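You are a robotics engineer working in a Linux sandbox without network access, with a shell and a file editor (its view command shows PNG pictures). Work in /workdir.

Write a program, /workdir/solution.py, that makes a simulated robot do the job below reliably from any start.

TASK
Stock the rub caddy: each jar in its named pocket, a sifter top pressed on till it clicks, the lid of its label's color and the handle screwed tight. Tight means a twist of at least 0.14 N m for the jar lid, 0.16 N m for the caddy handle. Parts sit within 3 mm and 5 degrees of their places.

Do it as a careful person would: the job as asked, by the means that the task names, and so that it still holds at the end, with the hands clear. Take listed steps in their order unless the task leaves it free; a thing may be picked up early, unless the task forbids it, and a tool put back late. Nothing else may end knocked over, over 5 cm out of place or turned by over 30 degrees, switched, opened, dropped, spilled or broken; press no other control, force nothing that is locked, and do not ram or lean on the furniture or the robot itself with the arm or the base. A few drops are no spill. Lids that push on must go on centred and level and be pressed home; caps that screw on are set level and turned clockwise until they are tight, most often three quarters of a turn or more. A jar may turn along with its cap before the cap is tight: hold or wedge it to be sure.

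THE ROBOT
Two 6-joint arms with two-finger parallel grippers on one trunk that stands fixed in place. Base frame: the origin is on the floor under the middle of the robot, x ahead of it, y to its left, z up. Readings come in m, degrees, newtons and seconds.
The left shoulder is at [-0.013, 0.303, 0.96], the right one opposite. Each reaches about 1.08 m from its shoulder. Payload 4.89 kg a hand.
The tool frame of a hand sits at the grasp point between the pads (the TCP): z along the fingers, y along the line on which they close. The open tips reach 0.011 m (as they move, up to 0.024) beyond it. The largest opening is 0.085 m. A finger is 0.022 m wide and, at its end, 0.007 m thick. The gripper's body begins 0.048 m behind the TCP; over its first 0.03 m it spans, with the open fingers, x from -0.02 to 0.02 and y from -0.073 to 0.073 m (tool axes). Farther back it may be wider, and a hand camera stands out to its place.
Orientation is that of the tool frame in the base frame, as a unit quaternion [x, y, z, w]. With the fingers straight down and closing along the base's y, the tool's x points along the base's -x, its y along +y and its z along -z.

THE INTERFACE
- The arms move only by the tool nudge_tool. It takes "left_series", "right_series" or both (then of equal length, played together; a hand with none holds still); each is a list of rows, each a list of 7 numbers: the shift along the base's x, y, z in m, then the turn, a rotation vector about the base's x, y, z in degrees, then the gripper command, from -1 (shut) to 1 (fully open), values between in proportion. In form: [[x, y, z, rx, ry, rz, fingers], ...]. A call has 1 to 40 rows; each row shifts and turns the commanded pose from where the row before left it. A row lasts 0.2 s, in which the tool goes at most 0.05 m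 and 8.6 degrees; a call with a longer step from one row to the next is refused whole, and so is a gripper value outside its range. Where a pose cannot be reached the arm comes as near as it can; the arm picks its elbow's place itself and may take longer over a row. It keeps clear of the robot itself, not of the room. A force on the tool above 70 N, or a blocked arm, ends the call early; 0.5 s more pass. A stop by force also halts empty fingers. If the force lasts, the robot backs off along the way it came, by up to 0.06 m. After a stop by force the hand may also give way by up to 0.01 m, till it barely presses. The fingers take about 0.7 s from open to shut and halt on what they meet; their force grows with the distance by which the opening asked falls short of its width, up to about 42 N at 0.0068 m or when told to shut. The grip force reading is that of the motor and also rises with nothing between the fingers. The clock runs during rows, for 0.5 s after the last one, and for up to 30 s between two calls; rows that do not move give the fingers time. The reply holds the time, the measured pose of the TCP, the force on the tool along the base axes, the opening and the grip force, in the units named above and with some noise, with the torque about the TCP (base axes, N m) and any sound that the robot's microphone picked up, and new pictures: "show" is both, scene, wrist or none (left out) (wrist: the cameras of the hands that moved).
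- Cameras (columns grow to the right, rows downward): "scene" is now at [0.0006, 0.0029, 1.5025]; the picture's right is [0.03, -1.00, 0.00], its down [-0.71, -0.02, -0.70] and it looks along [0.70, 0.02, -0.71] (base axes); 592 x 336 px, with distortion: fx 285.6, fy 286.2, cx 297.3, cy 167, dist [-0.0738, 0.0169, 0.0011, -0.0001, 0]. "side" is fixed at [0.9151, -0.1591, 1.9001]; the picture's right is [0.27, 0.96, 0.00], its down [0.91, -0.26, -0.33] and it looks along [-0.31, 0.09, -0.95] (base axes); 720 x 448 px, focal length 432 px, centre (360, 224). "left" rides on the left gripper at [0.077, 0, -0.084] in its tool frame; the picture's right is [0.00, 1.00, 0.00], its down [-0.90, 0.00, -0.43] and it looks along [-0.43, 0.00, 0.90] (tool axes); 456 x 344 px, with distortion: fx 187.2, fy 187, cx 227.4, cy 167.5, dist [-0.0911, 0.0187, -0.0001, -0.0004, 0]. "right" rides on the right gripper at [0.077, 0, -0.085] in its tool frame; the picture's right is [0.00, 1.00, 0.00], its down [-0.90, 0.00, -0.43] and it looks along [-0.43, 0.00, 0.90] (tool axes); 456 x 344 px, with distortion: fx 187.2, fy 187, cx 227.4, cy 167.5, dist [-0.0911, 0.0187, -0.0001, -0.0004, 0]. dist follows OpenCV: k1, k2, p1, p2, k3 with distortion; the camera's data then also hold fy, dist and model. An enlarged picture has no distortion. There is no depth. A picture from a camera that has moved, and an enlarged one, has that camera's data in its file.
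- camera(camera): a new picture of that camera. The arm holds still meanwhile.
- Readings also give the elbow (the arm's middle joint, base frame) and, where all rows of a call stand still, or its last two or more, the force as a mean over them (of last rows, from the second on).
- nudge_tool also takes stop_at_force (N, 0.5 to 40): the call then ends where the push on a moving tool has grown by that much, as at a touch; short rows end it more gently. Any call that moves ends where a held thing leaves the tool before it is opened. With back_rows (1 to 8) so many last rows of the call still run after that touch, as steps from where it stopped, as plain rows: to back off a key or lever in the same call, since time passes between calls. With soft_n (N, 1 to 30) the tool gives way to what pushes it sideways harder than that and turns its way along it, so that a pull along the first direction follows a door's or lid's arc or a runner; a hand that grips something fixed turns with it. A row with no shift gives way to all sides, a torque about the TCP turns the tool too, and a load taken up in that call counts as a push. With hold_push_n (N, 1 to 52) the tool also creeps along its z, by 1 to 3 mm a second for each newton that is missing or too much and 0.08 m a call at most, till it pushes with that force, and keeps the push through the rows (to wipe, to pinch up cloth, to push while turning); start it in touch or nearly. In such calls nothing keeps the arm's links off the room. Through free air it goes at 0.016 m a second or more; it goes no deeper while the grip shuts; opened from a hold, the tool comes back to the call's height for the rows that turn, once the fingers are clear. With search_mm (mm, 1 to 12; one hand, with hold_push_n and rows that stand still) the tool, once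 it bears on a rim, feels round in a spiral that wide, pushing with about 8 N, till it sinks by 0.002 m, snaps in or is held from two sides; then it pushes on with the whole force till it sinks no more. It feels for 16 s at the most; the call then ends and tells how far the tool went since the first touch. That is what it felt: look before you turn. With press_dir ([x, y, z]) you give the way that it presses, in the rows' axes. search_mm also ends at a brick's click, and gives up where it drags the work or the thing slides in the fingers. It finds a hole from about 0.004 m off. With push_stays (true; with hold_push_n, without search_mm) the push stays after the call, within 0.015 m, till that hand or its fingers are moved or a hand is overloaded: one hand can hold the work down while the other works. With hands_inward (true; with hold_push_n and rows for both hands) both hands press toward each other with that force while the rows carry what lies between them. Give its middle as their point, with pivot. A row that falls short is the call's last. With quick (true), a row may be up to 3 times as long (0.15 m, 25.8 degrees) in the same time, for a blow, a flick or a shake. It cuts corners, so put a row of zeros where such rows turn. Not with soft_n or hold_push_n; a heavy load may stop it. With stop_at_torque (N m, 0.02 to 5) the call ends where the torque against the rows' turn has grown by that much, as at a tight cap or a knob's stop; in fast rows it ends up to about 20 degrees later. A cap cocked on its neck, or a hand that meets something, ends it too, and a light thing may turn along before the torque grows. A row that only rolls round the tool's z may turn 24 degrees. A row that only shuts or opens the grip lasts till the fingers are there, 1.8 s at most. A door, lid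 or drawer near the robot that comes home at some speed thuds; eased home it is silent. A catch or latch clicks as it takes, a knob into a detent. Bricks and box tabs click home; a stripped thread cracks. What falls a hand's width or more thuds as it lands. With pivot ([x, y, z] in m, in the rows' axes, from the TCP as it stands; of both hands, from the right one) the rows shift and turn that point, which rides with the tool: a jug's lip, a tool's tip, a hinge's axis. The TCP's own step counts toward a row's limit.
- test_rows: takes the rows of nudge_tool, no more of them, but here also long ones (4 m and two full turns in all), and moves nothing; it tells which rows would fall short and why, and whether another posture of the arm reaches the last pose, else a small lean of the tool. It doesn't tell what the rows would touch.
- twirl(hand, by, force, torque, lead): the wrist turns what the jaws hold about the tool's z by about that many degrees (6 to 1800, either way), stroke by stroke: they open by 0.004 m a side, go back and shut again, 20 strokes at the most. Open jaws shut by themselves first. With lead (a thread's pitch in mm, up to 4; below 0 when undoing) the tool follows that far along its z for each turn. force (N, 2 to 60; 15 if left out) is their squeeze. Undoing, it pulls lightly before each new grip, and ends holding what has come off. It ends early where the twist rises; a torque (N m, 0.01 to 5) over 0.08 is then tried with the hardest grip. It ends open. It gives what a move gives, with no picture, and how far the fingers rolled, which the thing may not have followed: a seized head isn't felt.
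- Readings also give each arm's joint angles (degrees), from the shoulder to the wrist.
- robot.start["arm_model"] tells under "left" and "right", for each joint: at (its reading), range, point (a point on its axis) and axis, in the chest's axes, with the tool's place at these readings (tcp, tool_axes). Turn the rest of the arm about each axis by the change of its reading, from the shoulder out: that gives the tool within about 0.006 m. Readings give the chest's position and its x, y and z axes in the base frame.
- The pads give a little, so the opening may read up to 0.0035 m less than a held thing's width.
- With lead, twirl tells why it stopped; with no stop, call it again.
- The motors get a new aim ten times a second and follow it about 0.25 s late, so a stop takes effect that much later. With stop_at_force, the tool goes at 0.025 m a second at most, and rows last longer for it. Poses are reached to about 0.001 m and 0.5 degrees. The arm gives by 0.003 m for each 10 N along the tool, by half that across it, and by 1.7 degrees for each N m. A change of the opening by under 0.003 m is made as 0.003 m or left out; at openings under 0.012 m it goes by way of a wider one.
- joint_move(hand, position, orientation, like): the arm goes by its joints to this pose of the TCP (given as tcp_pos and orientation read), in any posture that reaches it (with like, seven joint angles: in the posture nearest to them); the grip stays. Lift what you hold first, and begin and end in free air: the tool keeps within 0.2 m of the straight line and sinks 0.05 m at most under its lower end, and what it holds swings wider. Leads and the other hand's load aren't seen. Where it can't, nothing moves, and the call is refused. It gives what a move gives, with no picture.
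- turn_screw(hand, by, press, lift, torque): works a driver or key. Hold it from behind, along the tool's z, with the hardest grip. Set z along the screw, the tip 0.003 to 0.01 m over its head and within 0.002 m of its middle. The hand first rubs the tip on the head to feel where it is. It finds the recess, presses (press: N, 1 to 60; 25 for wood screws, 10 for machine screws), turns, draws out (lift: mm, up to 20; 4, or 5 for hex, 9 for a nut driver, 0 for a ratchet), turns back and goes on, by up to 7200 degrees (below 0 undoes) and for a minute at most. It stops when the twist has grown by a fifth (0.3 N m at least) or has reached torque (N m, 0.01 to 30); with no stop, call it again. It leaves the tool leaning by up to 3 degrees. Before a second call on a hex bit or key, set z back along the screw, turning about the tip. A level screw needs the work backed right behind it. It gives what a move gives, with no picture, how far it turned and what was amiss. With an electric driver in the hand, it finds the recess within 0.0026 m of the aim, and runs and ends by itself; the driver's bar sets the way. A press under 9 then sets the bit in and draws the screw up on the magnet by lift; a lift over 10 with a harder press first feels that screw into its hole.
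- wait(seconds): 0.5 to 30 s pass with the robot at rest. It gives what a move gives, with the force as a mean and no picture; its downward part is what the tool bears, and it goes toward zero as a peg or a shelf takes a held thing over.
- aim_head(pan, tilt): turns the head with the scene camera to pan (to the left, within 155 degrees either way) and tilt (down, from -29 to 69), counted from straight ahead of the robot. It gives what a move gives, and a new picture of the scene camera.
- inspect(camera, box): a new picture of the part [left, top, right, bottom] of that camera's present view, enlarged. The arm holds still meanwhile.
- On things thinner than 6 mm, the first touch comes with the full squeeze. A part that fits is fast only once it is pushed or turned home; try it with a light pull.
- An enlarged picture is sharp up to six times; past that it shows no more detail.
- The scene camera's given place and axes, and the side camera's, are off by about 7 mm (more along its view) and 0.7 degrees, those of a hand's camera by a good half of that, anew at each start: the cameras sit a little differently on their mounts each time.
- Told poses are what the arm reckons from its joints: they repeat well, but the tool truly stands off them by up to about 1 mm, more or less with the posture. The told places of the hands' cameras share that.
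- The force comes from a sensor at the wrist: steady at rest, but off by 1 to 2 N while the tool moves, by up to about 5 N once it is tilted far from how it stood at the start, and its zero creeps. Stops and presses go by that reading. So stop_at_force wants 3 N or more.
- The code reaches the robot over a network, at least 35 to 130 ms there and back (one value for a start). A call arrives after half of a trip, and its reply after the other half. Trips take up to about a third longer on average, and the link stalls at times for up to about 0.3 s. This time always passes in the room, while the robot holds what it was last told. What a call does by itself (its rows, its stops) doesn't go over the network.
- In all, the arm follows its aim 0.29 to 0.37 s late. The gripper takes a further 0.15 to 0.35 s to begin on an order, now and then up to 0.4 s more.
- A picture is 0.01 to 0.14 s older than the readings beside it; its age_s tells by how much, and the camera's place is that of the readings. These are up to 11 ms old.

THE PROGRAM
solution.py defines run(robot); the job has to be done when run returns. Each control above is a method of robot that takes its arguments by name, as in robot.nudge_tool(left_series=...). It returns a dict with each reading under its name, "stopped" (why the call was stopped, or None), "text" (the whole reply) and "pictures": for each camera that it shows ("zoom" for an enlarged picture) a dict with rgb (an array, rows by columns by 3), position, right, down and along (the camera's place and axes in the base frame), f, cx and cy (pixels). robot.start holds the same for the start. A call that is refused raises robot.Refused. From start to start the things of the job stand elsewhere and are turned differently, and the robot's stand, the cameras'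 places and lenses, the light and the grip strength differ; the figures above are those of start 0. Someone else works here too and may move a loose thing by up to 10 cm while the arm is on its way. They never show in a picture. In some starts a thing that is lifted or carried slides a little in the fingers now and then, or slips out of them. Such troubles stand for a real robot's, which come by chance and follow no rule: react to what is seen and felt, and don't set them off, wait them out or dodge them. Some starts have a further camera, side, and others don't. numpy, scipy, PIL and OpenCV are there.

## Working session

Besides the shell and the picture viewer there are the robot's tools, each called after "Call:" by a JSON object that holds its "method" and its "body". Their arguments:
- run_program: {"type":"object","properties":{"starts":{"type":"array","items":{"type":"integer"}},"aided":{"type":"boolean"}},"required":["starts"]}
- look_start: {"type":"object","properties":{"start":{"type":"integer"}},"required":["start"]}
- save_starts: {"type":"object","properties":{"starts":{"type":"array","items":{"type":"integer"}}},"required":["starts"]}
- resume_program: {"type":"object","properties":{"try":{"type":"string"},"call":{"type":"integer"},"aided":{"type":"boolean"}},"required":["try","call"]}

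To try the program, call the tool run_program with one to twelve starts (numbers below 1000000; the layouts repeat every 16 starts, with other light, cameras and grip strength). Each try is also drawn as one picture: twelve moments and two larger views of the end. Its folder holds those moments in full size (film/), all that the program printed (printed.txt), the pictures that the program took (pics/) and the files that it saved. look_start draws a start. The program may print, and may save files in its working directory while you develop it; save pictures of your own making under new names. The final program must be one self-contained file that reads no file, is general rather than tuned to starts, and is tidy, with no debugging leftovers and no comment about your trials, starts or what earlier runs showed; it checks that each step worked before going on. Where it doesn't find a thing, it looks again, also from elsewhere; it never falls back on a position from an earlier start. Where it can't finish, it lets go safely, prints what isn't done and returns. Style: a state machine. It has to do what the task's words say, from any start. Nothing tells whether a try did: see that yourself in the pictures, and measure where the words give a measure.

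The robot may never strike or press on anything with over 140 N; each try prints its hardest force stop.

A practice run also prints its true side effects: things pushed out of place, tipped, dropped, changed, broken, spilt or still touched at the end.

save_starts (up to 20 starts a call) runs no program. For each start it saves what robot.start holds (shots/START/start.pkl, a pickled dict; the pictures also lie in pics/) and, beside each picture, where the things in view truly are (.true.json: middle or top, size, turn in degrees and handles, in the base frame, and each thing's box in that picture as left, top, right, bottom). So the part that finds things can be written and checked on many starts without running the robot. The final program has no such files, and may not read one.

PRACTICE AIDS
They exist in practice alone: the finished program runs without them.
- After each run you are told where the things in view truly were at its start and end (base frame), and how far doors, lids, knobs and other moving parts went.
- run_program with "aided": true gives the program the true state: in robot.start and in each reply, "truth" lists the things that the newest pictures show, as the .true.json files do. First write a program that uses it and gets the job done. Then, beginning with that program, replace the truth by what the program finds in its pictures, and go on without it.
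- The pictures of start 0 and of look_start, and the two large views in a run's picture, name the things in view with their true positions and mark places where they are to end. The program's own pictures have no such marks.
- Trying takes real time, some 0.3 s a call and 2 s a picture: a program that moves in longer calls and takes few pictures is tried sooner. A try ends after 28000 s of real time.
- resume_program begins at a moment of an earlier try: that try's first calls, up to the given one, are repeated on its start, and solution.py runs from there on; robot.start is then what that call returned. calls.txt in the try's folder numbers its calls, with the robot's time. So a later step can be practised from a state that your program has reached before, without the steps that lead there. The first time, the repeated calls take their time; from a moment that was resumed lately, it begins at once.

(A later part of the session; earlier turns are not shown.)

```bash
cd /workdir; cat dev/src/a_head.py dev/src/b_world.py
```

```text
"""Stock the rub caddy: jars into their named pockets, then sifters, lids and the handle.

Everything is found with the cameras. The head finds the caddy, the hand cameras survey the counter,
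and each part, grip and seat is measured from close by just before it is used. The job runs as a
state machine (class Job); a step that does not check out is undone and tried again.

Lengths are in metres and angles in degrees, in the robot's base frame.
"""
import copy
import itertools
import math
from dataclasses import dataclass, field, replace

import cv2
import numpy as np
from scipy.optimize import least_squares, linear_sum_assignment
from scipy.spatial.transform import Rotation

UP = np.array([0.0, 0.0, 1.0])
COUNTER = 0.910                      # height of the work top

# The parts. Heights count from a part's own bottom.
CADDY_SIZE = np.array([0.360, 0.090, 0.036])
POCKET_ALONG = (-0.1345, -0.0575, 0.0575, 0.1345)
POCKET_ACROSS = 0.007                # pockets and stud lie this far off the middle, away from the labels
POCKET_FLOOR = 0.012
JAR_WIDTH, JAR_DIAGONAL, JAR_SHOULDER, JAR_HEIGHT = 0.044, 0.058, 0.081, 0.097
SIFTER_RADIUS, SIFTER_HEIGHT = 0.018, 0.009
LID_RADIUS, LID_HEIGHT = 0.022, 0.020
HANDLE_LENGTH, HANDLE_RADIUS = 0.133, 0.015
STUD_RADIUS, STUD_HEIGHT = 0.004, 0.014
NAME_HALF_LENGTH, NAME_ACROSS = 0.0325, (-0.041, -0.021)       # the name tags on top of the caddy
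LABEL_OUT, LABEL_HALF_WIDTH, LABEL_SPAN = 0.0225, 0.01815, (0.0338, 0.0698)     # on each face of a jar
LABEL_MIDDLE = sum(LABEL_SPAN) / 2
HOLE_RING, HOLE_RADIUS = 0.00885, 0.0024                       # the sifter's holes
HOLE_TURNS = np.arange(-25.0, 35.0, 10.0)                      # turns to try them in; they repeat every 60 degrees
# Profiles of the turned parts, as (radius, height); the handle's in three convex pieces.
SIFTER_PROFILE = ((0.01828, 0.0), (0.01828, 0.0081), (0.01735, 0.009))
LID_PROFILE = ((0.02225, 0.0002), (0.02225, 0.0183), (0.0205, 0.0199))
HANDLE_PIECES = (((0.015, 0.0), (0.015, 0.0152), (0.00815, 0.0277)),
                 ((0.00815, 0.0277), (0.007, 0.1045)),
                 ((0.007, 0.1045), (0.015, 0.1125), (0.015, 0.1264), (0.0095, 0.1322)))
CAPS = ("sifter", "lid")
NAMES = ("BEEF", "PORK", "CHICKEN", "LAMB")
COLOURS = ("red", "blue", "yellow", "green")


# ---------------------------------------------------------------------------------------------- geometry

def wrap(angle, period=360.0):
    return (angle + period / 2) % period - period / 2


def heading(yaw):
    return np.array([math.cos(math.radians(yaw)), math.sin(math.radians(yaw)), 0.0])


def bearing(vector):
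    return math.degrees(math.atan2(vector[1], vector[0]))


def flat_distance(a, b):
    return math.hypot(a[0] - b[0], a[1] - b[1])


def turn(yaw, pitch=0.0):
    """Rotation by pitch (x rises for a positive one) and then by yaw about the vertical."""
    cy, sy = math.cos(math.radians(yaw)), math.sin(math.radians(yaw))
    cp, sp = math.cos(math.radians(pitch)), math.sin(math.radians(pitch))
    return np.array([[cy * cp, -sy, -cy * sp], [sy * cp, cy, -sy * sp], [sp, 0.0, cp]])


def ring(radius, height, x=0.0, y=0.0, count=32):
    angles = np.arange(count) * 2 * np.pi / count
    return np.column_stack([x + radius * np.cos(angles), y + radius * np.sin(angles), np.full(count, height)])


def block(xs, ys, zs):
    return np.array(list(itertools.product(xs, ys, zs)), float)


@dataclass(frozen=True)
class Pose:
    """A pose of a hand whose fingers close along a level line and lean towards yaw by tilt."""
    at: np.ndarray
    yaw: float
    tilt: float

    @property
    def axes(self):
        return turn(self.yaw, self.tilt) * [-1.0, 1.0, -1.0]

    @staticmethod
    def placing(offset, point, yaw, tilt):
        """The pose that brings offset (tool frame) to point."""
        return Pose(point - Pose(point, yaw, tilt).axes @ offset, yaw, tilt)

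    def point(self, offset):
        return self.at + np.asarray(offset) @ self.axes.T

    def offset(self, point):
        return (np.asarray(point) - self.at) @ self.axes

    def shifted(self, shift):
        return replace(self, at=self.at + shift)

    def towards(self, other, share, offset=np.zeros(3)):
        """A pose on the way to other, on which offset travels in a straight line."""
        start = self.point(offset)
        return Pose.placing(offset, start + share * (other.point(offset) - start),
                            self.yaw + share * (other.yaw - self.yaw), self.tilt + share * (other.tilt - self.tilt))


# ---------------------------------------------------------------------------------------------- the arms

UPPER_ARM, FOREARM, WRIST_SIDEWAYS, WRIST_LINK, HAND_LENGTH = 0.425, 0.392, 0.134, 0.100, 0.2418
FULL_OPENING = 0.085
SHUT = 0.0


def arm_base(side):
    return np.array([0.06, 0.42 if side == "left" else -0.42, 0.96])


@dataclass
class Posture:
    slack: float                     # how much farther the arm could stretch
    heading: float
    roll: float                      # the last joint
    links: np.ndarray                # points along the wrist and the forearm


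def posture(side, pose):
    """How the arm stands in this pose, or None if it cannot get there."""
    sign = 1.0 if side == "right" else -1.0
    axes, base = pose.axes, arm_base(side)
    wrist = pose.at - HAND_LENGTH * axes[:, 2] - base
    radius = math.hypot(wrist[0], wrist[1])
    if radius < 0.27:
        return None
    yaw = bearing(wrist) - sign * math.degrees(math.asin(WRIST_SIDEWAYS / radius))
    ahead, left = heading(yaw), heading(yaw + 90.0)
    if abs(axes[:, 2] @ left) > 0.88:
        return None
    link = np.cross(axes[:, 2], left)
    link /= np.linalg.norm(link)
    bend = wrist - WRIST_LINK * link
    out, rise = bend @ ahead, bend[2]
    span = math.hypot(out, rise)
    slack = UPPER_ARM + FOREARM - span
    roll = math.degrees(math.atan2(axes[:, 1] @ link, -axes[:, 0] @ link))
    if slack < 0.003 or span < 0.18 or abs(roll) > 172.0:
        return None
    lift = math.atan2(rise, out) + math.acos((UPPER_ARM ** 2 + span ** 2 - FOREARM ** 2) / (2 * UPPER_ARM * span))
    elbow = UPPER_ARM * (math.cos(lift) * ahead + math.sin(lift) * UP)
    end = out * ahead + rise * UP
    links = [wrist + 0.06 * axes[:, 2], wrist, bend, (bend + end) / 2] + [end + k * (elbow - end) for k in (0, 0.15, 0.3)]
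    return Posture(slack, yaw, roll, base + np.array(links))


def within_reach(side, pose):
    """The pose itself, or the nearest one behind it that the arm reaches."""
    inward = (arm_base(side) - pose.at) * [1, 1, 0]
    inward /= np.linalg.norm(inward)
    back = -heading(pose.yaw)
    for way in ([back] if back @ inward > 0.7 else []) + [inward]:
        for distance in np.arange(0.0, 0.4, 0.004):
            nearer = pose.shifted(distance * way)
            if posture(side, nearer):
                return nearer
    return pose


def tip_length(opening):
    """How far the finger tips stand out beyond the TCP."""
    return float(np.interp(opening, [0.02, 0.036, 0.044, 0.06, 0.085], [0.0243, 0.0232, 0.0222, 0.0193, 0.011]))


class Hand:
    """One arm. It keeps track of the commanded pose, since the robot takes only steps from it."""

    def __init__(self, robot, side):
        self.robot, self.side = robot, side
        self.reply = robot.start
        self.opening = FULL_OPENING
        self.clicks = 0                  # how many have been heard while this hand moved
        self.pose = Pose(np.zeros(3), 0.0, 0.0)
        self.axes = np.eye(3)
        self.sync()

    def read(self, name):
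        return np.array(self.reply[f"{self.side}_{name}"], float)

    @property
    def width(self):
        return float(self.read("width"))

    def measured(self):
        """Position and axes of the tool as the arm reports them."""
        return self.read("tcp_pos"), Rotation.from_quat(self.read("orientation")).as_matrix()

    def point(self, offset):
        at, axes = self.measured()
        return at + axes @ offset

    def sync(self):
        at, self.axes = self.measured()
        pose = Pose(at, bearing(self.axes[:, 1]) - 90.0, math.degrees(math.atan2(-self.axes[2, 0], -self.axes[2, 2])))
        self.pose = self.unwound(pose)

    def unwound(self, pose):
        """The same pose with its yaw counted as the last joint counts it."""
        wrist = pose.at - HAND_LENGTH * pose.axes[:, 2] - arm_base(self.side)
        sideways = math.degrees(math.asin(min(1.0, WRIST_SIDEWAYS / math.hypot(wrist[0], wrist[1]))))
        middle = bearing(wrist) - (sideways if self.side == "right" else -sideways)
        return replace(pose, yaw=middle + wrap(pose.yaw - middle))

    def line(self, start, end, step=0.045, angle=7.0, offset=np.zeros(3)):
        """Poses, one for each row, that lead from start to end."""
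        distance = max(np.linalg.norm(end.at - start.at), np.linalg.norm(end.point(offset) - start.point(offset)))
        rows = math.ceil(max(distance / step, math.hypot(end.yaw - start.yaw, end.tilt - start.tilt) / angle, 1e-6))
        return [start.towards(end, k / rows, offset) for k in range(1, rows + 1)]

    def play(self, poses, opening=None, **options):
        """Go through the poses, a row for each. False if something stopped the hand on the way."""
        self.opening = self.opening if opening is None else opening
        fingers = float(np.clip(2 * self.opening / FULL_OPENING - 1, -1, 1))
        for first in range(0, len(poses), 40):
            rows = []
            for pose in poses[first:first + 40]:
                shift = pose.at - self.pose.at
                swing = Rotation.from_matrix(pose.axes @ self.axes.T).as_rotvec(degrees=True)
                parts = math.ceil(max(np.linalg.norm(shift) / 0.0495, np.linalg.norm(swing) / 8.5, 1e-6))
                rows += [[*map(float, shift / parts), *map(float, swing / parts), fingers]] * parts
                self.pose, self.axes = pose, pose.axes
            for row in range(0, len(rows), 40):
                self.reply = self.robot.nudge_tool(**{f"{self.side}_series": rows[row:row + 40]}, **options)
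                sounds = self.reply["text"].partition("heard")[2].partition("\n")[0]
                self.clicks += "snap" in sounds or "click" in sounds
                if self.reply["stopped"]:
                    self.sync()
                    return False
        at, axes = self.measured()
        swing = Rotation.from_matrix(axes @ self.axes.T).as_rotvec()
        if np.linalg.norm(at - self.pose.at) > 0.0015 or np.linalg.norm(swing) > 0.014:
            self.sync()
        else:
            self.pose = self.pose.shifted(0.3 * (at - self.pose.at))
            self.axes = Rotation.from_rotvec(0.3 * swing).as_matrix() @ self.axes
        return True

    def move(self, pose, opening=None, step=0.045, angle=7.0, offset=np.zeros(3), **options):
        pose = replace(pose, yaw=self.pose.yaw + self.unwound(pose).yaw - self.unwound(self.pose).yaw)
        return self.play(self.line(self.pose, pose, step, angle, offset), opening, **options)

    def reach(self, pose, offset=np.zeros(3), within=0.001):
        """Move to pose, and make up for what the reading says is amiss."""
        for _ in range(3):
            if not self.move(pose, offset=offset) or np.linalg.norm(self.point(offset) - pose.point(offset)) < within:
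                break
            self.sync()

    def grip(self, opening):
        self.play([self.pose], opening)
        return self.width

    def travel(self, goal, height, opening=None, **options):
        """Rise to height, cross over and come down on goal."""
        start, goal = self.unwound(self.pose), self.unwound(goal)
        above_start = start.shifted(max(0.0, height - start.at[2]) * UP)
        above_goal = goal.shifted(max(0.0, height - goal.at[2]) * UP)
        poses = []
        for a, b in ((start, above_start), (above_start, above_goal), (above_goal, goal)):
            if np.linalg.norm(b.at - a.at) > 1e-6 or (a.yaw, a.tilt) != (b.yaw, b.tilt):
                poses += poses[-1:] + [within_reach(self.side, pose) for pose in self.line(a, b, step=0.04)]
        return self.play(poses + poses[-1:] or [goal], opening, **options)


# ---------------------------------------------------------------------------------------------- the things

# Solids as (round, half length, half width, bottom, top), for keeping clear of them.
SOLIDS = {
    "caddy": [(False, CADDY_SIZE[0] / 2, CADDY_SIZE[1] / 2, 0.0, CADDY_SIZE[2])],
    "jar": [(False, JAR_WIDTH / 2, JAR_WIDTH / 2, 0.0, JAR_SHOULDER), (True, 0.018, 0.018, 0.0, JAR_HEIGHT)],
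    "sifter": [(True, SIFTER_RADIUS, SIFTER_RADIUS, 0.0, SIFTER_HEIGHT)],
    "lid": [(True, LID_RADIUS, LID_RADIUS, 0.0, LID_HEIGHT)],
    "handle": [(True, 0.015, 0.015, 0.0, 0.024), (True, 0.008, 0.008, 0.0, 0.133), (True, 0.015, 0.015, 0.108, 0.133)],
}
# Where each part's bottom ends, above the counter.
SEAT_HEIGHT = {"jar": POCKET_FLOOR, "sifter": 0.102, "lid": 0.095, "handle": CADDY_SIZE[2]}
# Spots at which a part can be held, as (height over its bottom, width).
KNOB = (0.1195, 2 * HANDLE_RADIUS)
SPOTS = {"jar": [(0.062, JAR_WIDTH), (0.045, JAR_WIDTH), (0.025, JAR_WIDTH)],
         "sifter": [(0.002, 2 * SIFTER_RADIUS)], "lid": [(0.006, 2 * LID_RADIUS)],
         "handle": [(0.068, 0.0155), (0.042, 0.016), (0.092, 0.0145), (0.009, 2 * HANDLE_RADIUS), KNOB]}


@dataclass(eq=False)
class Thing:
    """A part: the middle of its bottom, and its turn. With a pitch of 90 it lies with its bottom towards yaw."""
    kind: str
    at: np.ndarray
    yaw: float = 0.0
    pitch: float = 0.0
    colour: str = ""
    score: float = 0.0               # how well the pictures bear it out
    spin: float = 0.0                # about its own axis

    @property
    def axes(self):
        return turn(self.yaw, self.pitch) @ turn(self.spin)

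    @property
    def length(self):
        return max(solid[4] for solid in SOLIDS[self.kind])

    @property
    def radius(self):
        return max(solid[1] for solid in SOLIDS[self.kind])

    @property
    def middle(self):
        return self.point([0.0, 0.0, self.length / 2])

    @property
    def upright(self):
        return abs(self.pitch) < 30.0

    @property
    def lying(self):
        return 30.0 <= abs(self.pitch) <= 150.0

    def point(self, offset):
        return self.at + np.asarray(offset) @ self.axes.T

    def gap(self, points):
        """The distance of each point from the thing, below 0 inside it."""
        local = (points - self.at) @ self.axes
        gaps = []
        for is_round, half_x, half_y, bottom, top in SOLIDS[self.kind]:
            sides = ([np.hypot(local[..., 0], local[..., 1]) - half_x] if is_round
                     else [abs(local[..., 0]) - half_x, abs(local[..., 1]) - half_y])
            sides = np.array(sides + [abs(local[..., 2] - (bottom + top) / 2) - (top - bottom) / 2])
            gaps.append(np.linalg.norm(np.maximum(sides, 0), axis=0) + np.minimum(sides.max(axis=0), 0))
        return np.min(gaps, axis=0)

    def spine(self):
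        return self.point(np.outer(np.linspace(0, self.length, 7), UP))


def hulls_of(thing):
    """Convex sets of points that cover the thing."""
    return [thing.point(np.vstack([ring(half_x, bottom, count=16), ring(half_x, top, count=16)]) if is_round
                        else block((-half_x, half_x), (-half_y, half_y), (bottom, top)))
            for is_round, half_x, half_y, bottom, top in SOLIDS[thing.kind]]


def seat_of(caddy, kind, pocket):
    """The part as it is to end."""
    along = 0.0 if kind == "handle" else POCKET_ALONG[pocket]
    return Thing(kind, caddy.point([along, POCKET_ACROSS, SEAT_HEIGHT[kind]]), caddy.yaw)


@dataclass(frozen=True)
class Grip:
    """How a part sits in the fingers: its bottom in the tool frame, and the tool's tilt at which it is upright."""
    offset: np.ndarray
    lean: float
    width: float

    def pose(self, point, yaw, pitch=0.0):
        return Pose.placing(self.offset, point, yaw, wrap(self.lean + pitch))


def grasp_yaws(thing):
    """The yaws in which a hand can close on the thing."""
    if thing.lying:
        return thing.yaw + np.array([0.0, 180.0])
    if thing.kind == "jar":
        return bearing(thing.axes[:, 0]) + np.arange(0.0, 360.0, 90.0)
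    return thing.yaw + np.arange(0.0, 360.0, 12.0)


def grasp(thing, yaw, tilt, spot):
    """The pose and grip that take the thing at this spot."""
    axis, (held_at, width) = thing.axes[:, 2], spot
    lean = wrap(tilt - math.degrees(math.atan2(-axis @ heading(yaw), axis[2])))

    def corner_at(point, slant, edge):
        """The pose in which the leading corners of the pads, of a hand that slants so, lie round the point."""
        return Pose.placing(np.array([math.copysign(edge, slant) if slant else 0.0, 0.0, tip_length(width)]), point, yaw, tilt)

    def lift(slant):
        return 0.003 * abs(math.sin(math.radians(slant)))

    if thing.kind == "jar":
        width = min(JAR_DIAGONAL, JAR_WIDTH * float(abs(heading(yaw + 90.0) @ thing.axes[:, :2]).sum()))
    if thing.kind in CAPS and abs(lean) < 90.0:
        pose = corner_at(thing.point((held_at + lift(lean)) * UP), lean, 0.008)
    elif thing.kind in CAPS:
        pose = corner_at(thing.point((thing.length - held_at - lift(lean)) * UP), wrap(lean + 180.0), 0.008)
    elif thing.lying:
        pose = corner_at(thing.point(held_at * UP) - 0.013 * UP, tilt, 0.011)
    elif thing.kind == "jar":
        pose = Pose(thing.middle + 0.0275 * np.sign(axis[2]) * axis, yaw, tilt)
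    else:
        pose = corner_at(thing.point(held_at * UP) - 0.01 * UP, tilt, 0.008)
    lowest = pose.point(block((-0.011, 0.011), (0.0,), (tip_length(width),)))[:, 2].min()
    pose = pose.shifted(max(0.0, COUNTER + 0.002 - lowest) * UP)
    return pose, Grip(pose.offset(thing.at), lean, width)


def hand_outline(opening):
    """Points on the hand's surface in the tool frame, and which of them belong to the pads."""
    tip, half = tip_length(opening), opening / 2
    pads = [(x, side * (half + thick), tip - back) for side in (-1, 1) for x in (-0.011, 0.0, 0.011)
            for back, thick in ((0.0, 0.0), (0.0, 0.007), (0.012, 0.008), (0.025, 0.011), (0.037, 0.015))]
    body = [(x, side * y, z) for side in (-1, 1) for x in (-0.02, 0.0, 0.02)
            for y, z in ((half + 0.030, tip - 0.050), (half + 0.015, tip - 0.046), (0.012, -0.048), (0.0, -0.048))]
    body += [(x, y, z) for x in (-0.012, 0.012) for y in (-0.065, 0.065) for z in (-0.065, -0.09)]
    body += [(*(0.038 * heading(angle)[:2]), z) for angle in range(0, 360, 30) for z in (-0.075, -0.11, -0.15)]
    body += list(itertools.product((0.045, 0.065, 0.083, 0.101), (-0.018, 0.0, 0.018), (-0.12, -0.086)))
    body += list(itertools.product((-0.053,), (-0.02, 0.02), (-0.125, -0.083)))
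    return np.array(pads + body), np.arange(len(pads) + len(body)) < len(pads)


def clearance(side, pose, opening, obstacles, target=None):
    """The least gap between the arm and the counter or the obstacles; -1 if the pose is out of reach."""
    stance = posture(side, pose)
    if stance is None:
        return -1.0
    outline, is_pad = hand_outline(opening)
    points = np.vstack([pose.point(outline), stance.links])
    girth = np.r_[np.zeros(len(outline)), np.full(len(stance.links), 0.055)]
    is_body = np.r_[~is_pad, np.ones(len(stance.links), bool)]
    least = (points[:, 2] - girth - COUNTER)[is_body].min()
    if points[:, 2].min() < COUNTER + 0.001:
        return -1.0
    for thing in obstacles:
        if flat_distance(thing.at, pose.at) < 0.45:
            least = min(least, (thing.gap(points) - girth).min())
    if target is not None:
        least = min(least, (target.gap(points) - girth)[is_body].min())
    return float(least)


# ---------------------------------------------------------------------------------------------- planning

SIDES = ("left", "right")
TILTS = (20.0, 0.0, 30.0, 37.0, 45.0)
TAKING_ROOM, LEAVING_ROOM = 0.011, 0.007     # how much wider than the part the fingers stand


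@dataclass
class Plan:
    """One carry: how the part is taken, and how the hand stands where it is put."""
    side: str
    spot: tuple
    pick: Pose
    grip: Grip
    goal: Thing
    yaw: float
    cost: float
    seats: bool = True


def tightness(gap):
    """A cost that grows as a gap shrinks."""
    return math.inf if gap < 0.0015 else max(0.0, 0.012 - gap) * 100


def off_heading(side, pose):
    return abs(wrap(pose.yaw - bearing(pose.at - arm_base(side))))


def best_pick(side, thing, tilt, spot, obstacles, lean=None):
    """The cheapest (cost, pose, grip) that takes the thing with this tilt, and with this lean if one is asked."""
    best = (math.inf, None, None)
    for yaw in grasp_yaws(thing):
        pose, grip = grasp(thing, yaw, tilt, spot)
        if lean is not None and abs(wrap(grip.lean - lean)) > 15:
            continue
        cost = off_heading(side, pose) / 150
        if cost < best[0] and posture(side, pose.shifted(0.015 * UP)):
            cost += 0.5 * (posture(side, pose.shifted(0.04 * UP)) is None)
            cost += tightness(clearance(side, pose, grip.width + TAKING_ROOM, obstacles, thing))
            if cost < best[0]:
                best = (cost, pose, grip)
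    return best


def stroke_range(side, grip, goal, yaw, obstacles):
    """The yaws round this one through which the hand can turn a seated cap or handle."""
    def free(angle):
        return (clearance(side, grip.pose(goal.at, angle), grip.width + LEAVING_ROOM, obstacles) > 0.002
                and posture(side, grip.pose(goal.at + 0.008 * UP, angle)).slack > 0.005
                if posture(side, grip.pose(goal.at + 0.008 * UP, angle)) else False)
    low = high = yaw
    while yaw - low < 100 and free(low - 5):
        low -= 5
    while high - yaw < 100 and free(high + 5):
        high += 5
    return low, high


def best_put(side, grip, goal, obstacles, seats):
    """The cheapest (cost, yaw) with which the hand brings the held part to goal."""
    if not seats:
        yaws = np.arange(0.0, 360.0, 30.0) if goal.upright else [goal.yaw]
    elif goal.kind == "jar":
        yaws = goal.yaw + np.arange(0.0, 360.0, 90.0)
    else:
        yaws = goal.yaw + np.array([side + swing for side in (90.0, 270.0) for swing in (0, -12, 12, -24, 24, -36, 36)])
    best = (math.inf, None)
    for yaw in yaws:
        pose = grip.pose(goal.at, yaw, goal.pitch)
        above = posture(side, pose.shifted((0.032 if goal.kind != "sifter" else 0.02) * UP))
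        cost = off_heading(side, pose) / 150 + (abs(wrap(yaw - goal.yaw - 90, 180)) / 100 if seats else 0.0)
        if above is None or cost >= best[0]:
            continue
        cost += max(0.0, 0.02 - above.slack) * 30 + tightness(clearance(side, pose, grip.width + LEAVING_ROOM, obstacles))
        if cost < best[0]:
            best = (cost, yaw)
    if seats and best[1] is not None and goal.kind in ("lid", "handle"):
        low, high = stroke_range(side, grip, goal, best[1], obstacles)
        best = (best[0] + (40 / (high - low) if high - low >= 45 else math.inf), best[1])
    return best


def plan_seating(thing, goal, obstacles):
    """The cheapest single carry that seats the thing, or None."""
    best = None
    lying = thing.lying
    if not (thing.upright or lying and thing.kind == "handle" and thing.point(KNOB[0] * UP)[2] > COUNTER + 0.011):
        return None
    spot = SPOTS[thing.kind][-1]
    for side, lean in itertools.product(SIDES, (45.0, 37.0) if lying else TILTS):
        tilt = lean - 90 if lying else lean
        cost, pick, grip = best_pick(side, thing, tilt, spot, obstacles, lean)
        cost += abs(lean - (45 if lying else 20)) / 60
        if cost < (best.cost if best else math.inf):
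            more, yaw = best_put(side, grip, goal, obstacles, True)
            if cost + more < (best.cost if best else math.inf):
                best = Plan(side, spot, pick, grip, goal, yaw, cost + more)
    return best


def reachable(thing, obstacles):
    """Whether a hand can take the thing with ease; a jar or cap on its side, in such a way that it can be stood up."""
    ways = [(-45.0, 45.0), (45.0, -45.0)] if thing.lying and thing.kind != "handle" else [(tilt, None) for tilt in TILTS]
    return any(best_pick(side, thing, tilt, spot, obstacles, lean)[0] < 1.2
               for spot in SPOTS[thing.kind] for tilt, lean in ways for side in SIDES)


def picks_of(thing, obstacles):
    """All the ways to take the thing, as plans that still lack a goal."""
    spots = SPOTS[thing.kind] if thing.lying or thing.kind == "handle" else SPOTS[thing.kind][:1]
    for side, tilt, (rank, spot) in itertools.product(SIDES, np.arange(-56.0, 45.0, 4.0), enumerate(spots)):
        for lean in (tilt - thing.pitch, tilt + thing.pitch) if thing.lying else (None,):
            cost, pick, grip = best_pick(side, thing, tilt, spot, obstacles, lean)
            is_thin = thing.kind == "handle" and thing.point(spot[0] * UP)[2] < COUNTER + 0.005
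            is_shallow = thing.kind in CAPS and pick and 57.0 < abs(grip.lean) < 123.0
            if pick and not is_thin and not is_shallow:
                yield Plan(side, spot, pick, grip, thing, pick.yaw, cost + abs(tilt - 10) / 160 + 0.15 * rank, seats=False)


def plan_shifting(thing, places, obstacles, usable):
    """A carry to the best free place of the counter at which usable(thing there) holds, or None.

    The handle is left lying. Any other part is left upright or, if the hand cannot turn it that far, on its side.
    """
    picks = list(picks_of(thing, obstacles))
    choices = [(-90.0, 90.0)] if thing.kind == "handle" else [(0.0,)] if thing.upright else [(0.0,), (-90.0, 90.0)]
    for pitches in choices:
        ways = [(replace(plan, cost=plan.cost + abs(tilt - 10) / 160), pitch) for plan in picks for pitch in pitches
                for tilt in [wrap(plan.grip.lean + pitch)] if -57.0 < tilt < 60.0]
        ways.sort(key=lambda way: way[0].cost)
        ways = [way for side in SIDES for way in [way for way in ways if way[0].side == side][:2]]
        for place, (plan, pitch) in itertools.product(places, sorted(ways, key=lambda way: way[0].cost)):
            for goal in resting(thing, place, plan.side, pitch):
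                if min(other.gap(goal.spine()).min() for other in obstacles) > thing.radius + 0.02:
                    cost, yaw = best_put(plan.side, plan.grip, goal, obstacles, False)
                    if cost < 1.2 and usable(replace(goal, yaw=yaw)):
                        return replace(plan, goal=replace(goal, yaw=yaw), yaw=yaw, cost=plan.cost + cost)
    return None


def resting(thing, place, side, pitch):
    """Ways to leave the thing at place with this pitch."""
    if pitch == 0.0:
        return [replace(thing, at=place, pitch=0.0, spin=0.0)]
    return [replace(thing, at=place + thing.radius * UP - turn(yaw, pitch)[:, 2] * thing.length / 2, yaw=yaw, pitch=pitch, spin=0.0)
            for yaw in bearing(place - arm_base(side)) + np.array([0.0, 45, -45, 90, -90, 135, -135])]


@dataclass
class Push:
    """A level stroke of the shut fingers that shoves a part into the open."""
    side: str
    start: Pose
    end: Pose
    cost: float


def plan_pushing(thing, obstacles, straying):
    """The best push after which a hand can take the thing, or None. straying(thing there) is the cost of a place."""
    def gaps(there):
        return np.array([other.gap(there.spine()).min() for other in obstacles])

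    least_gaps = np.minimum(gaps(thing), thing.radius + 0.003) - 0.004
    ways = grasp_yaws(thing)[0] + np.arange(0.0, 360.0, 30.0 if thing.kind in CAPS and not thing.lying else 90.0)
    shoves = [(distance + straying(replace(thing, at=thing.at + distance * heading(way))), distance, way)
              for distance in (0.025, 0.045, 0.07, 0.1, 0.14, 0.19, 0.25) for way in ways]
    for cost, distance, way in sorted(shoves):
        path = [replace(thing, at=thing.at + share * distance * heading(way)) for share in np.linspace(0.2, 1.0, 5)]
        if all((gaps(there) > least_gaps).all() for there in path) and reachable(path[-1], obstacles):
            stroke = best_stroke(thing, way, distance, obstacles)
            if stroke:
                return Push(*stroke, cost)
    return None


def best_stroke(thing, way, distance, obstacles):
    """The (side, start, end) with which the shut finger tips push the thing that far, or None."""
    along = heading(way)
    # What lies against the caddy may be reached only over the caddy's top.
    heights = [COUNTER + min(0.012, thing.length / 4)] + [COUNTER + CADDY_SIZE[2] + 0.003] * (thing.kind == "jar" and thing.lying)
    behind = max(((hull - thing.middle) @ -along).max() for hull in hulls_of(thing))
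    best = (0.002, None)
    for height, side, swing, tilt in itertools.product(heights, SIDES, (0, 90, 180, 270), (0.0, 20.0, -20.0, 40.0)):
        corner = np.array([math.copysign(0.011, tilt) if tilt else 0.0, 0.0, tip_length(SHUT)])
        tips = Pose.placing(corner, np.array([*thing.middle[:2], height]), way + swing, tilt)
        starts = (tips.shifted(-(behind + back) * along) for back in np.arange(0.004, 0.04, 0.004))
        start = next((pose for pose in starts if thing.gap(pose.point(hand_outline(SHUT)[0])).min() > 0.004), None)
        if start and posture(side, start.shifted(0.03 * UP)):
            stroke = [start.shifted(share * (distance + 0.004) * along) for share in np.linspace(0.0, 1.0, 5)]
            room = min(0.01, *(clearance(side, pose, SHUT, obstacles) for pose in stroke))
            merit = room * (1.0 - abs(tilt) / 100 - off_heading(side, start) / 600)
            best = max(best, (merit, (side, start, stroke[-1])), key=lambda entry: entry[0])
    return best[1]
```

```bash
cd /workdir; cat dev/src/d_job.py | sed -n 1,330p
```

```text
# ---------------------------------------------------------------------------------------------- the job

TRAVEL_FLOOR = COUNTER + 0.140       # nothing that is carried hangs lower than this
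DOWN = [0.0, 0.0, -1.0]
TIGHT = 0.26                         # N m; the sensor's scatter leaves this well over what is asked
PUSH = 7.0                           # N, down on a lid or the handle while it is turned
STIFFNESS = 1500.0                   # N/m, of the arm under such a push
RESTS_ON = {"sifter": "jar", "lid": "sifter"}
MOST_SETBACKS = 10.0                 # a step is given up after so many
MOST_TURNING = {"lid": 1000.0, "handle": 2400.0}
# Where a part's bottom is, above its seat, when it first meets what it goes on and when it is well on it.
MEETS = {"jar": 0.024, "sifter": 0.007, "lid": 0.016, "handle": 0.014}
ENTERED = {"jar": 0.003, "sifter": 0.004, "lid": 0.009, "handle": 0.009}
# Where the hands look from: (ahead, to the left) of the caddy, and their swing.
NEAR_LOOKS = [(-0.06, -0.17, 0.0), (-0.15, 0.0, 0.0), (-0.06, 0.17, 0.0)]
FAR_LOOKS = [(-0.20, -0.38, -15.0), (0.0, -0.30, -10.0), (-0.26, -0.10, 0.0), (0.02, 0.0, 0.0), (0.0, 0.30, 10.0), (-0.20, 0.34, 15.0)]
# Shifts of the aim (ahead, to the left) for tries after the first.
AIM_SHIFTS = 0.0014 * np.array([(0, 0), (0, 0), (0, 1), (0, -1), (1, 0), (-1, 0), (1, 1.5), (1, -1.5), (-1, 1.5), (-1, -1.5)])


@dataclass(eq=False)
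class Step:
    kind: str
    pocket: int
    done: bool = False
    setbacks: float = 0.0


class Job:
    """The state machine. Each state is a method that returns the next one."""

    def __init__(self, robot):
        self.robot = robot
        self.hands = {side: Hand(robot, side) for side in SIDES}
        self.eyes = Eyes(robot)
        self.steps = [Step(kind, pocket) for kind in ("jar", "sifter", "lid") for pocket in range(4)] + [Step("handle", 0)]
        self.hand = None                 # the hand at work; the other one is parked
        self.caddy = None
        self.loose = []                  # the parts that lie about
        self.area = None                 # outline of the part of the counter that they came from
        self.step = self.part = self.plan = self.grip = self.goal = None
        self.source = None               # the held part as it lay on the counter
        self.aims = 0                    # tries at seating the held part
        self.clicks = 0                  # as they stood when the held part was taken
        self.fast = False                # whether it has clicked or been screwed home
        self.fresh = False               # whether the counter has been surveyed since a part was last taken
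        self.stale = False               # whether parts may lie otherwise than they are listed
        self.fallen = False              # whether parts may have fallen over

    def run(self):
        state = self.find_caddy
        while state:
            state = state()

    # ------------------------------------------------------------------ bookkeeping

    def title(self, step):
        return "the handle" if step.kind == "handle" else f"the {step.kind} of pocket {self.eyes.pocket_name(step.pocket)}"

    def say(self, text):
        print(f"[{max(hand.reply['t'] for hand in self.hands.values()):5.0f} s] {text}")

    def setback(self, text, weight=1.0):
        self.step.setbacks += weight
        self.say(f"{self.title(self.step)}: {text}")

    def want(self, step):
        """The kind and colour of the step's part."""
        return step.kind, self.eyes.pocket_colour(step.pocket) if step.kind in ("jar", "lid") else ""

    def seat(self, step):
        return replace(seat_of(self.caddy, step.kind, step.pocket), colour=self.want(step)[1])

    def seated(self):
        return [self.seat(step) for step in self.steps if step.done]

    def fixed(self):
        return [self.caddy] + self.seated()

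    def obstacles(self, without=None):
        return self.fixed() + [thing for thing in self.loose if thing is not without]

    def tall_things(self):
        """What may hide a piece of the caddy."""
        return self.seated() + [thing for thing in self.loose if thing.kind == "jar"]

    def held(self):
        """The part in the fingers."""
        pose = self.hand.pose
        return replace(self.part, at=self.hand.point(self.grip.offset), yaw=pose.yaw, pitch=wrap(pose.tilt - self.grip.lean), spin=0.0)

    def open_steps(self):
        """The steps that are due: those of the earliest kind that can still be tried."""
        for kind in ("jar", "sifter", "lid", "handle"):
            ready = {step.pocket for step in self.steps if step.kind == RESTS_ON.get(kind) and step.done}
            steps = [step for step in self.steps if step.kind == kind and not step.done and step.setbacks < MOST_SETBACKS
                     and (kind not in RESTS_ON or step.pocket in ready)]
            if steps:
                return steps
        return []

    def parts_for(self, step):
        return [thing for thing in self.loose if (thing.kind, thing.colour) == self.want(step)]

    def straying(self, thing):
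        """How far the thing stands out of the area, which is known to be bare counter."""
        return max(0.0, *(-cv2.pointPolygonTest(self.area, tuple(map(float, end[:2])), True) for end in thing.spine()[[0, -1]]))

    def free_places(self, thing):
        """Places of the counter to leave a thing at, the handiest first."""
        middle = np.mean(self.area, axis=0)
        places = np.array([[*(middle + shift), COUNTER] for shift in itertools.product(np.arange(-0.4, 0.41, 0.025), repeat=2)
                           if cv2.pointPolygonTest(self.area, tuple(map(float, middle + shift)), True) > 0.015])
        room = np.min([other.gap(places + 0.005 * UP) for other in self.obstacles(thing)], axis=0)
        rank = np.linalg.norm(places[:, :2] - middle, axis=1) - 4 * np.minimum(room, 0.085)
        return [places[index] for index in np.argsort(rank) if room[index] > 0.04][:40]

    # ------------------------------------------------------------------ moves that several states share

    def park(self, hand):
        place = arm_base(hand.side) + [0.30, 0.0, 0.31]
        hand.travel(Pose(place, 0.0, 0.0), place[2])

    def use(self, side):
        if self.hand is not self.hands[side]:
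            if self.hand:
                self.park(self.hand)
            self.hand = self.hands[side]
        return self.hand

    def calibrate(self, hand):
        """Look at the caddy from three sides, to learn how the hand's camera sits. False if it is not seen."""
        if hand.side not in self.eyes.mounts:
            views = []
            for pose in calibration_poses(hand.side, self.caddy):
                hand.travel(pose, COUNTER + 0.2, opening=FULL_OPENING)
                views += self.eyes.look_along(hand, self.caddy, self.tall_things())
            self.caddy = self.eyes.calibrate(hand.side, views, self.caddy) or self.caddy
        return hand.side in self.eyes.mounts

    def follow_caddy(self, view):
        """Whether the view shows that the caddy has been moved; its new place is kept."""
        seen = self.eyes.caddy_in(view, self.caddy)
        moved = seen is not None and (flat_distance(seen.at, self.caddy.at) > 0.005 or abs(wrap(seen.yaw - self.caddy.yaw)) > 2.0)
        self.caddy = seen if moved else self.caddy
        return moved

    def carry(self, pose):
        """Take the held part to pose, over everything on the counter. False if it is lost on the way."""
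        hangs = max(0.03, float(np.linalg.norm(self.grip.offset)))
        arrived = self.hand.travel(pose, TRAVEL_FLOOR + hangs)
        return arrived and self.holding()

    def holding(self):
        return min(self.grip.width, self.plan.spot[1]) - 0.005 < self.hand.width < self.grip.width + 0.005

    def let_go(self):
        for room in (LEAVING_ROOM, TAKING_ROOM, 2 * TAKING_ROOM):
            if abs(self.hand.grip(self.grip.width + room) - self.hand.opening) < 0.003 and self.hand.read("gripper_force") < 8:
                break
        self.hand.sync()

    def rise(self, height):
        self.hand.travel(self.hand.pose.shifted(height * UP), 0.0)

    # ------------------------------------------------------------------ states

    def find_caddy(self):
        """Look for the caddy with the head, and make sure of it with a hand's camera."""
        for hand in self.hands.values():
            self.park(hand)
        doubtful = []
        for pan, tilt in ((None, None), (0, 35), (35, 42), (-35, 42)):
            if pan is not None:
                self.robot.aim_head(pan=pan, tilt=tilt)
            for guess in self.eyes.caddy_from_head():
                if guess.score < 0.4:
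                    doubtful.append(guess)
                elif self.make_sure_of(guess):
                    return self.survey
        if any(self.make_sure_of(guess) for guess in sorted(doubtful, key=lambda guess: -guess.score)[:2]):
            return self.survey
        self.say("the caddy is nowhere to be seen")
        return self.finish

    def make_sure_of(self, guess):
        """Whether a hand's camera bears out that the caddy stands there."""
        side, pose = overlook(guess, -0.12, 0.0, 0.0, None)
        hand = self.use(side)
        hand.travel(pose, pose.at[2])
        self.caddy = self.eyes.caddy_near(hand, guess)
        if self.caddy and self.calibrate(hand):
            return True
        self.park(hand)
        return False

    def survey(self):
        """Look over the counter round the caddy and list the loose parts; look farther while any is missing."""
        wanted = [self.want(step) for step in self.steps if not step.done]
        views, found, order = [], [], -1 if self.hand.side == "left" else 1
        for place in NEAR_LOOKS[::order] + FAR_LOOKS[::-order]:
            side, pose = overlook(self.caddy, *place, self.hand.side)
            hand = self.use(side)
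            self.calibrate(hand)
            hand.travel(pose, pose.at[2], opening=FULL_OPENING)
            views.append(self.eyes.look(hand))
            self.follow_caddy(views[-1].without(self.tall_things()))
            found += self.eyes.scan(hand, views[-1], wanted, self.loose + found, self.fixed(), self.fallen or place in FAR_LOOKS)
            parts = best_of(found, wanted, views, self.fixed())
            if len(views) >= len(NEAR_LOOKS) and sum(part.score > 0.65 for part in parts) == len(wanted):
                break
        self.loose, self.fresh, self.stale = parts, True, False
        if self.area is None:
            corners = self.caddy.point(np.array(list(itertools.product((-0.5, 0.5), (-0.5, 0.5), (0,)))) * CADDY_SIZE)
            points = np.vstack([corners] + [thing.middle for thing in self.loose])[:, :2]
            self.area = cv2.convexHull(points.astype(np.float32))[:, 0]
        return self.choose

    def choose(self):
        """Pick the next carry."""
        steps = self.open_steps()
        if not steps:
            return self.finish
        if self.stale:
            return self.survey
        if not any(step.done for step in self.steps) and self.plan_clearing(steps[0]):
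            return self.fetch
        pairs = [(step, part) for step in steps for part in self.parts_for(step)]
        if not pairs:
            self.step = steps[0]
            self.setback("not found, looking again", 3.0)
            return self.survey
        # A jar that has fallen over is stood up first, before more jars in the caddy shut it in.
        toppled = [(step, part) for step, part in pairs if part.kind == "jar" and not part.upright]
        others = [pair for pair in pairs if pair not in toppled]
        for some, planner in ((toppled, self.plan_relay), (toppled, self.plan_push),
                              (others, self.plan_direct), (others, self.plan_relay), (others, self.plan_push)):
            options = []
            for step, part in some:
                if step.kind == "sifter" and options and step is not options[0][2]:
                    break
                plan = planner(step, part)
                if plan:
                    options.append((plan.cost + 0.4 * (self.hand.side != plan.side) + step.setbacks, len(options), step, part, plan))
            if options:
                self.step, self.part, self.plan = min(options)[2:]
                return self.push if isinstance(self.plan, Push) else self.fetch
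        self.step = pairs[0][0]
        self.setback("the hands cannot get at it", 3.5)
        return self.survey

    def plan_direct(self, step, part):
        return plan_seating(part, self.seat(step), self.obstacles(part))

    def plan_relay(self, step, part):
        """Plan to put the part where, and how, it can be seated from or else stood up."""
        seat, obstacles = self.seat(step), self.obstacles(part)

        def usable(there):
            on_side = there.lying and there.kind != "handle"
            return not self.straying(there) and (reachable(there, obstacles) if on_side else plan_seating(there, seat, obstacles))

        return plan_shifting(part, self.free_places(part), obstacles, usable)

    def plan_push(self, step, part):
        return plan_pushing(part, self.obstacles(part), lambda there: 2.0 * self.straying(there))

    def plan_clearing(self, step):
        """Plan to move a part that the jars would shut in, while the caddy is still empty."""
        for part in self.loose:
            if part.kind == "jar" or flat_distance(part.middle, self.caddy.at) > 0.33 or step.setbacks > 2:
                continue
            shut_in = [self.caddy] + [self.seat(other) for other in self.steps if other.kind != "handle"]
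            if not reachable(part, shut_in):
                plan = plan_shifting(part, self.free_places(part), self.obstacles(part),
                                     lambda there: not self.straying(there) and reachable(there, shut_in))
                if plan:
                    self.step, self.part, self.plan = step, part, plan
                    return True
        return False

    def fetch(self):
        """Go to the part, measure it from close by, and take it."""
        plan, part = self.plan, self.part
        hand = self.use(plan.side)
        self.calibrate(hand)
        opening = plan.grip.width + TAKING_ROOM
        hover = plan.pick.shifted((0.058 if part.kind == "jar" else 0.045) * UP)
        above = replace(hover, at=np.array([*hover.at[:2], TRAVEL_FLOOR + 0.06]))
        hand.travel(above, above.at[2], opening=opening)
        if self.eyes.any_gone(hand, [part] if self.fresh else self.loose, self.fixed()):
            self.setback("something has been moved", 0.5)
            return self.survey
        if not hand.travel(hover, 0.0):
            self.setback("the hand met something on its way")
            return self.survey
        seen = self.eyes.measure(hand, part, self.obstacles(part), self.fallen)
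        if seen is None:
            self.setback("the part is not where it was")
            return self.survey
        turned = min(wrap(grasp_yaws(seen) - plan.pick.yaw), key=abs)
        moved = np.linalg.norm(seen.spine() - part.spine(), axis=1).max()
        vars(part).update(vars(seen))
        pick, self.grip = grasp(part, plan.pick.yaw + turned, plan.pick.tilt, plan.spot)
        if moved > 0.006 or abs(turned) > 10.0 or self.grip.width > plan.grip.width + 0.004:
            self.step.setbacks += 0.5
            return self.choose
        hand.travel(pick.shifted((hand.pose.at[2] - pick.at[2] - 0.01) * UP), 0.0)
        if not hand.move(pick, step=0.005, stop_at_force=7):
            self.setback("the fingers met something on the way down")
            self.rise(0.06)
            return self.survey
        hand.grip(SHUT)
        if not self.holding():
            self.setback(f"the fingers closed to {hand.width * 1000:.0f} mm")
            hand.grip(opening)
            self.rise(0.06)
            return self.survey
        at, axes = hand.measured()
        self.grip = replace(self.grip, offset=(part.at - at) @ axes * [1, 0, 1])
        self.loose.remove(part)
        self.source = part
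        self.aims, self.clicks, self.fast, self.fresh = 0, hand.clicks, False, False
        return self.bring if plan.seats else self.put_down

    def push(self):
        """Shove a part that the fingers cannot close on into the open."""
        hand = self.use(self.plan.side)
        self.setback("pushing it clear")
```

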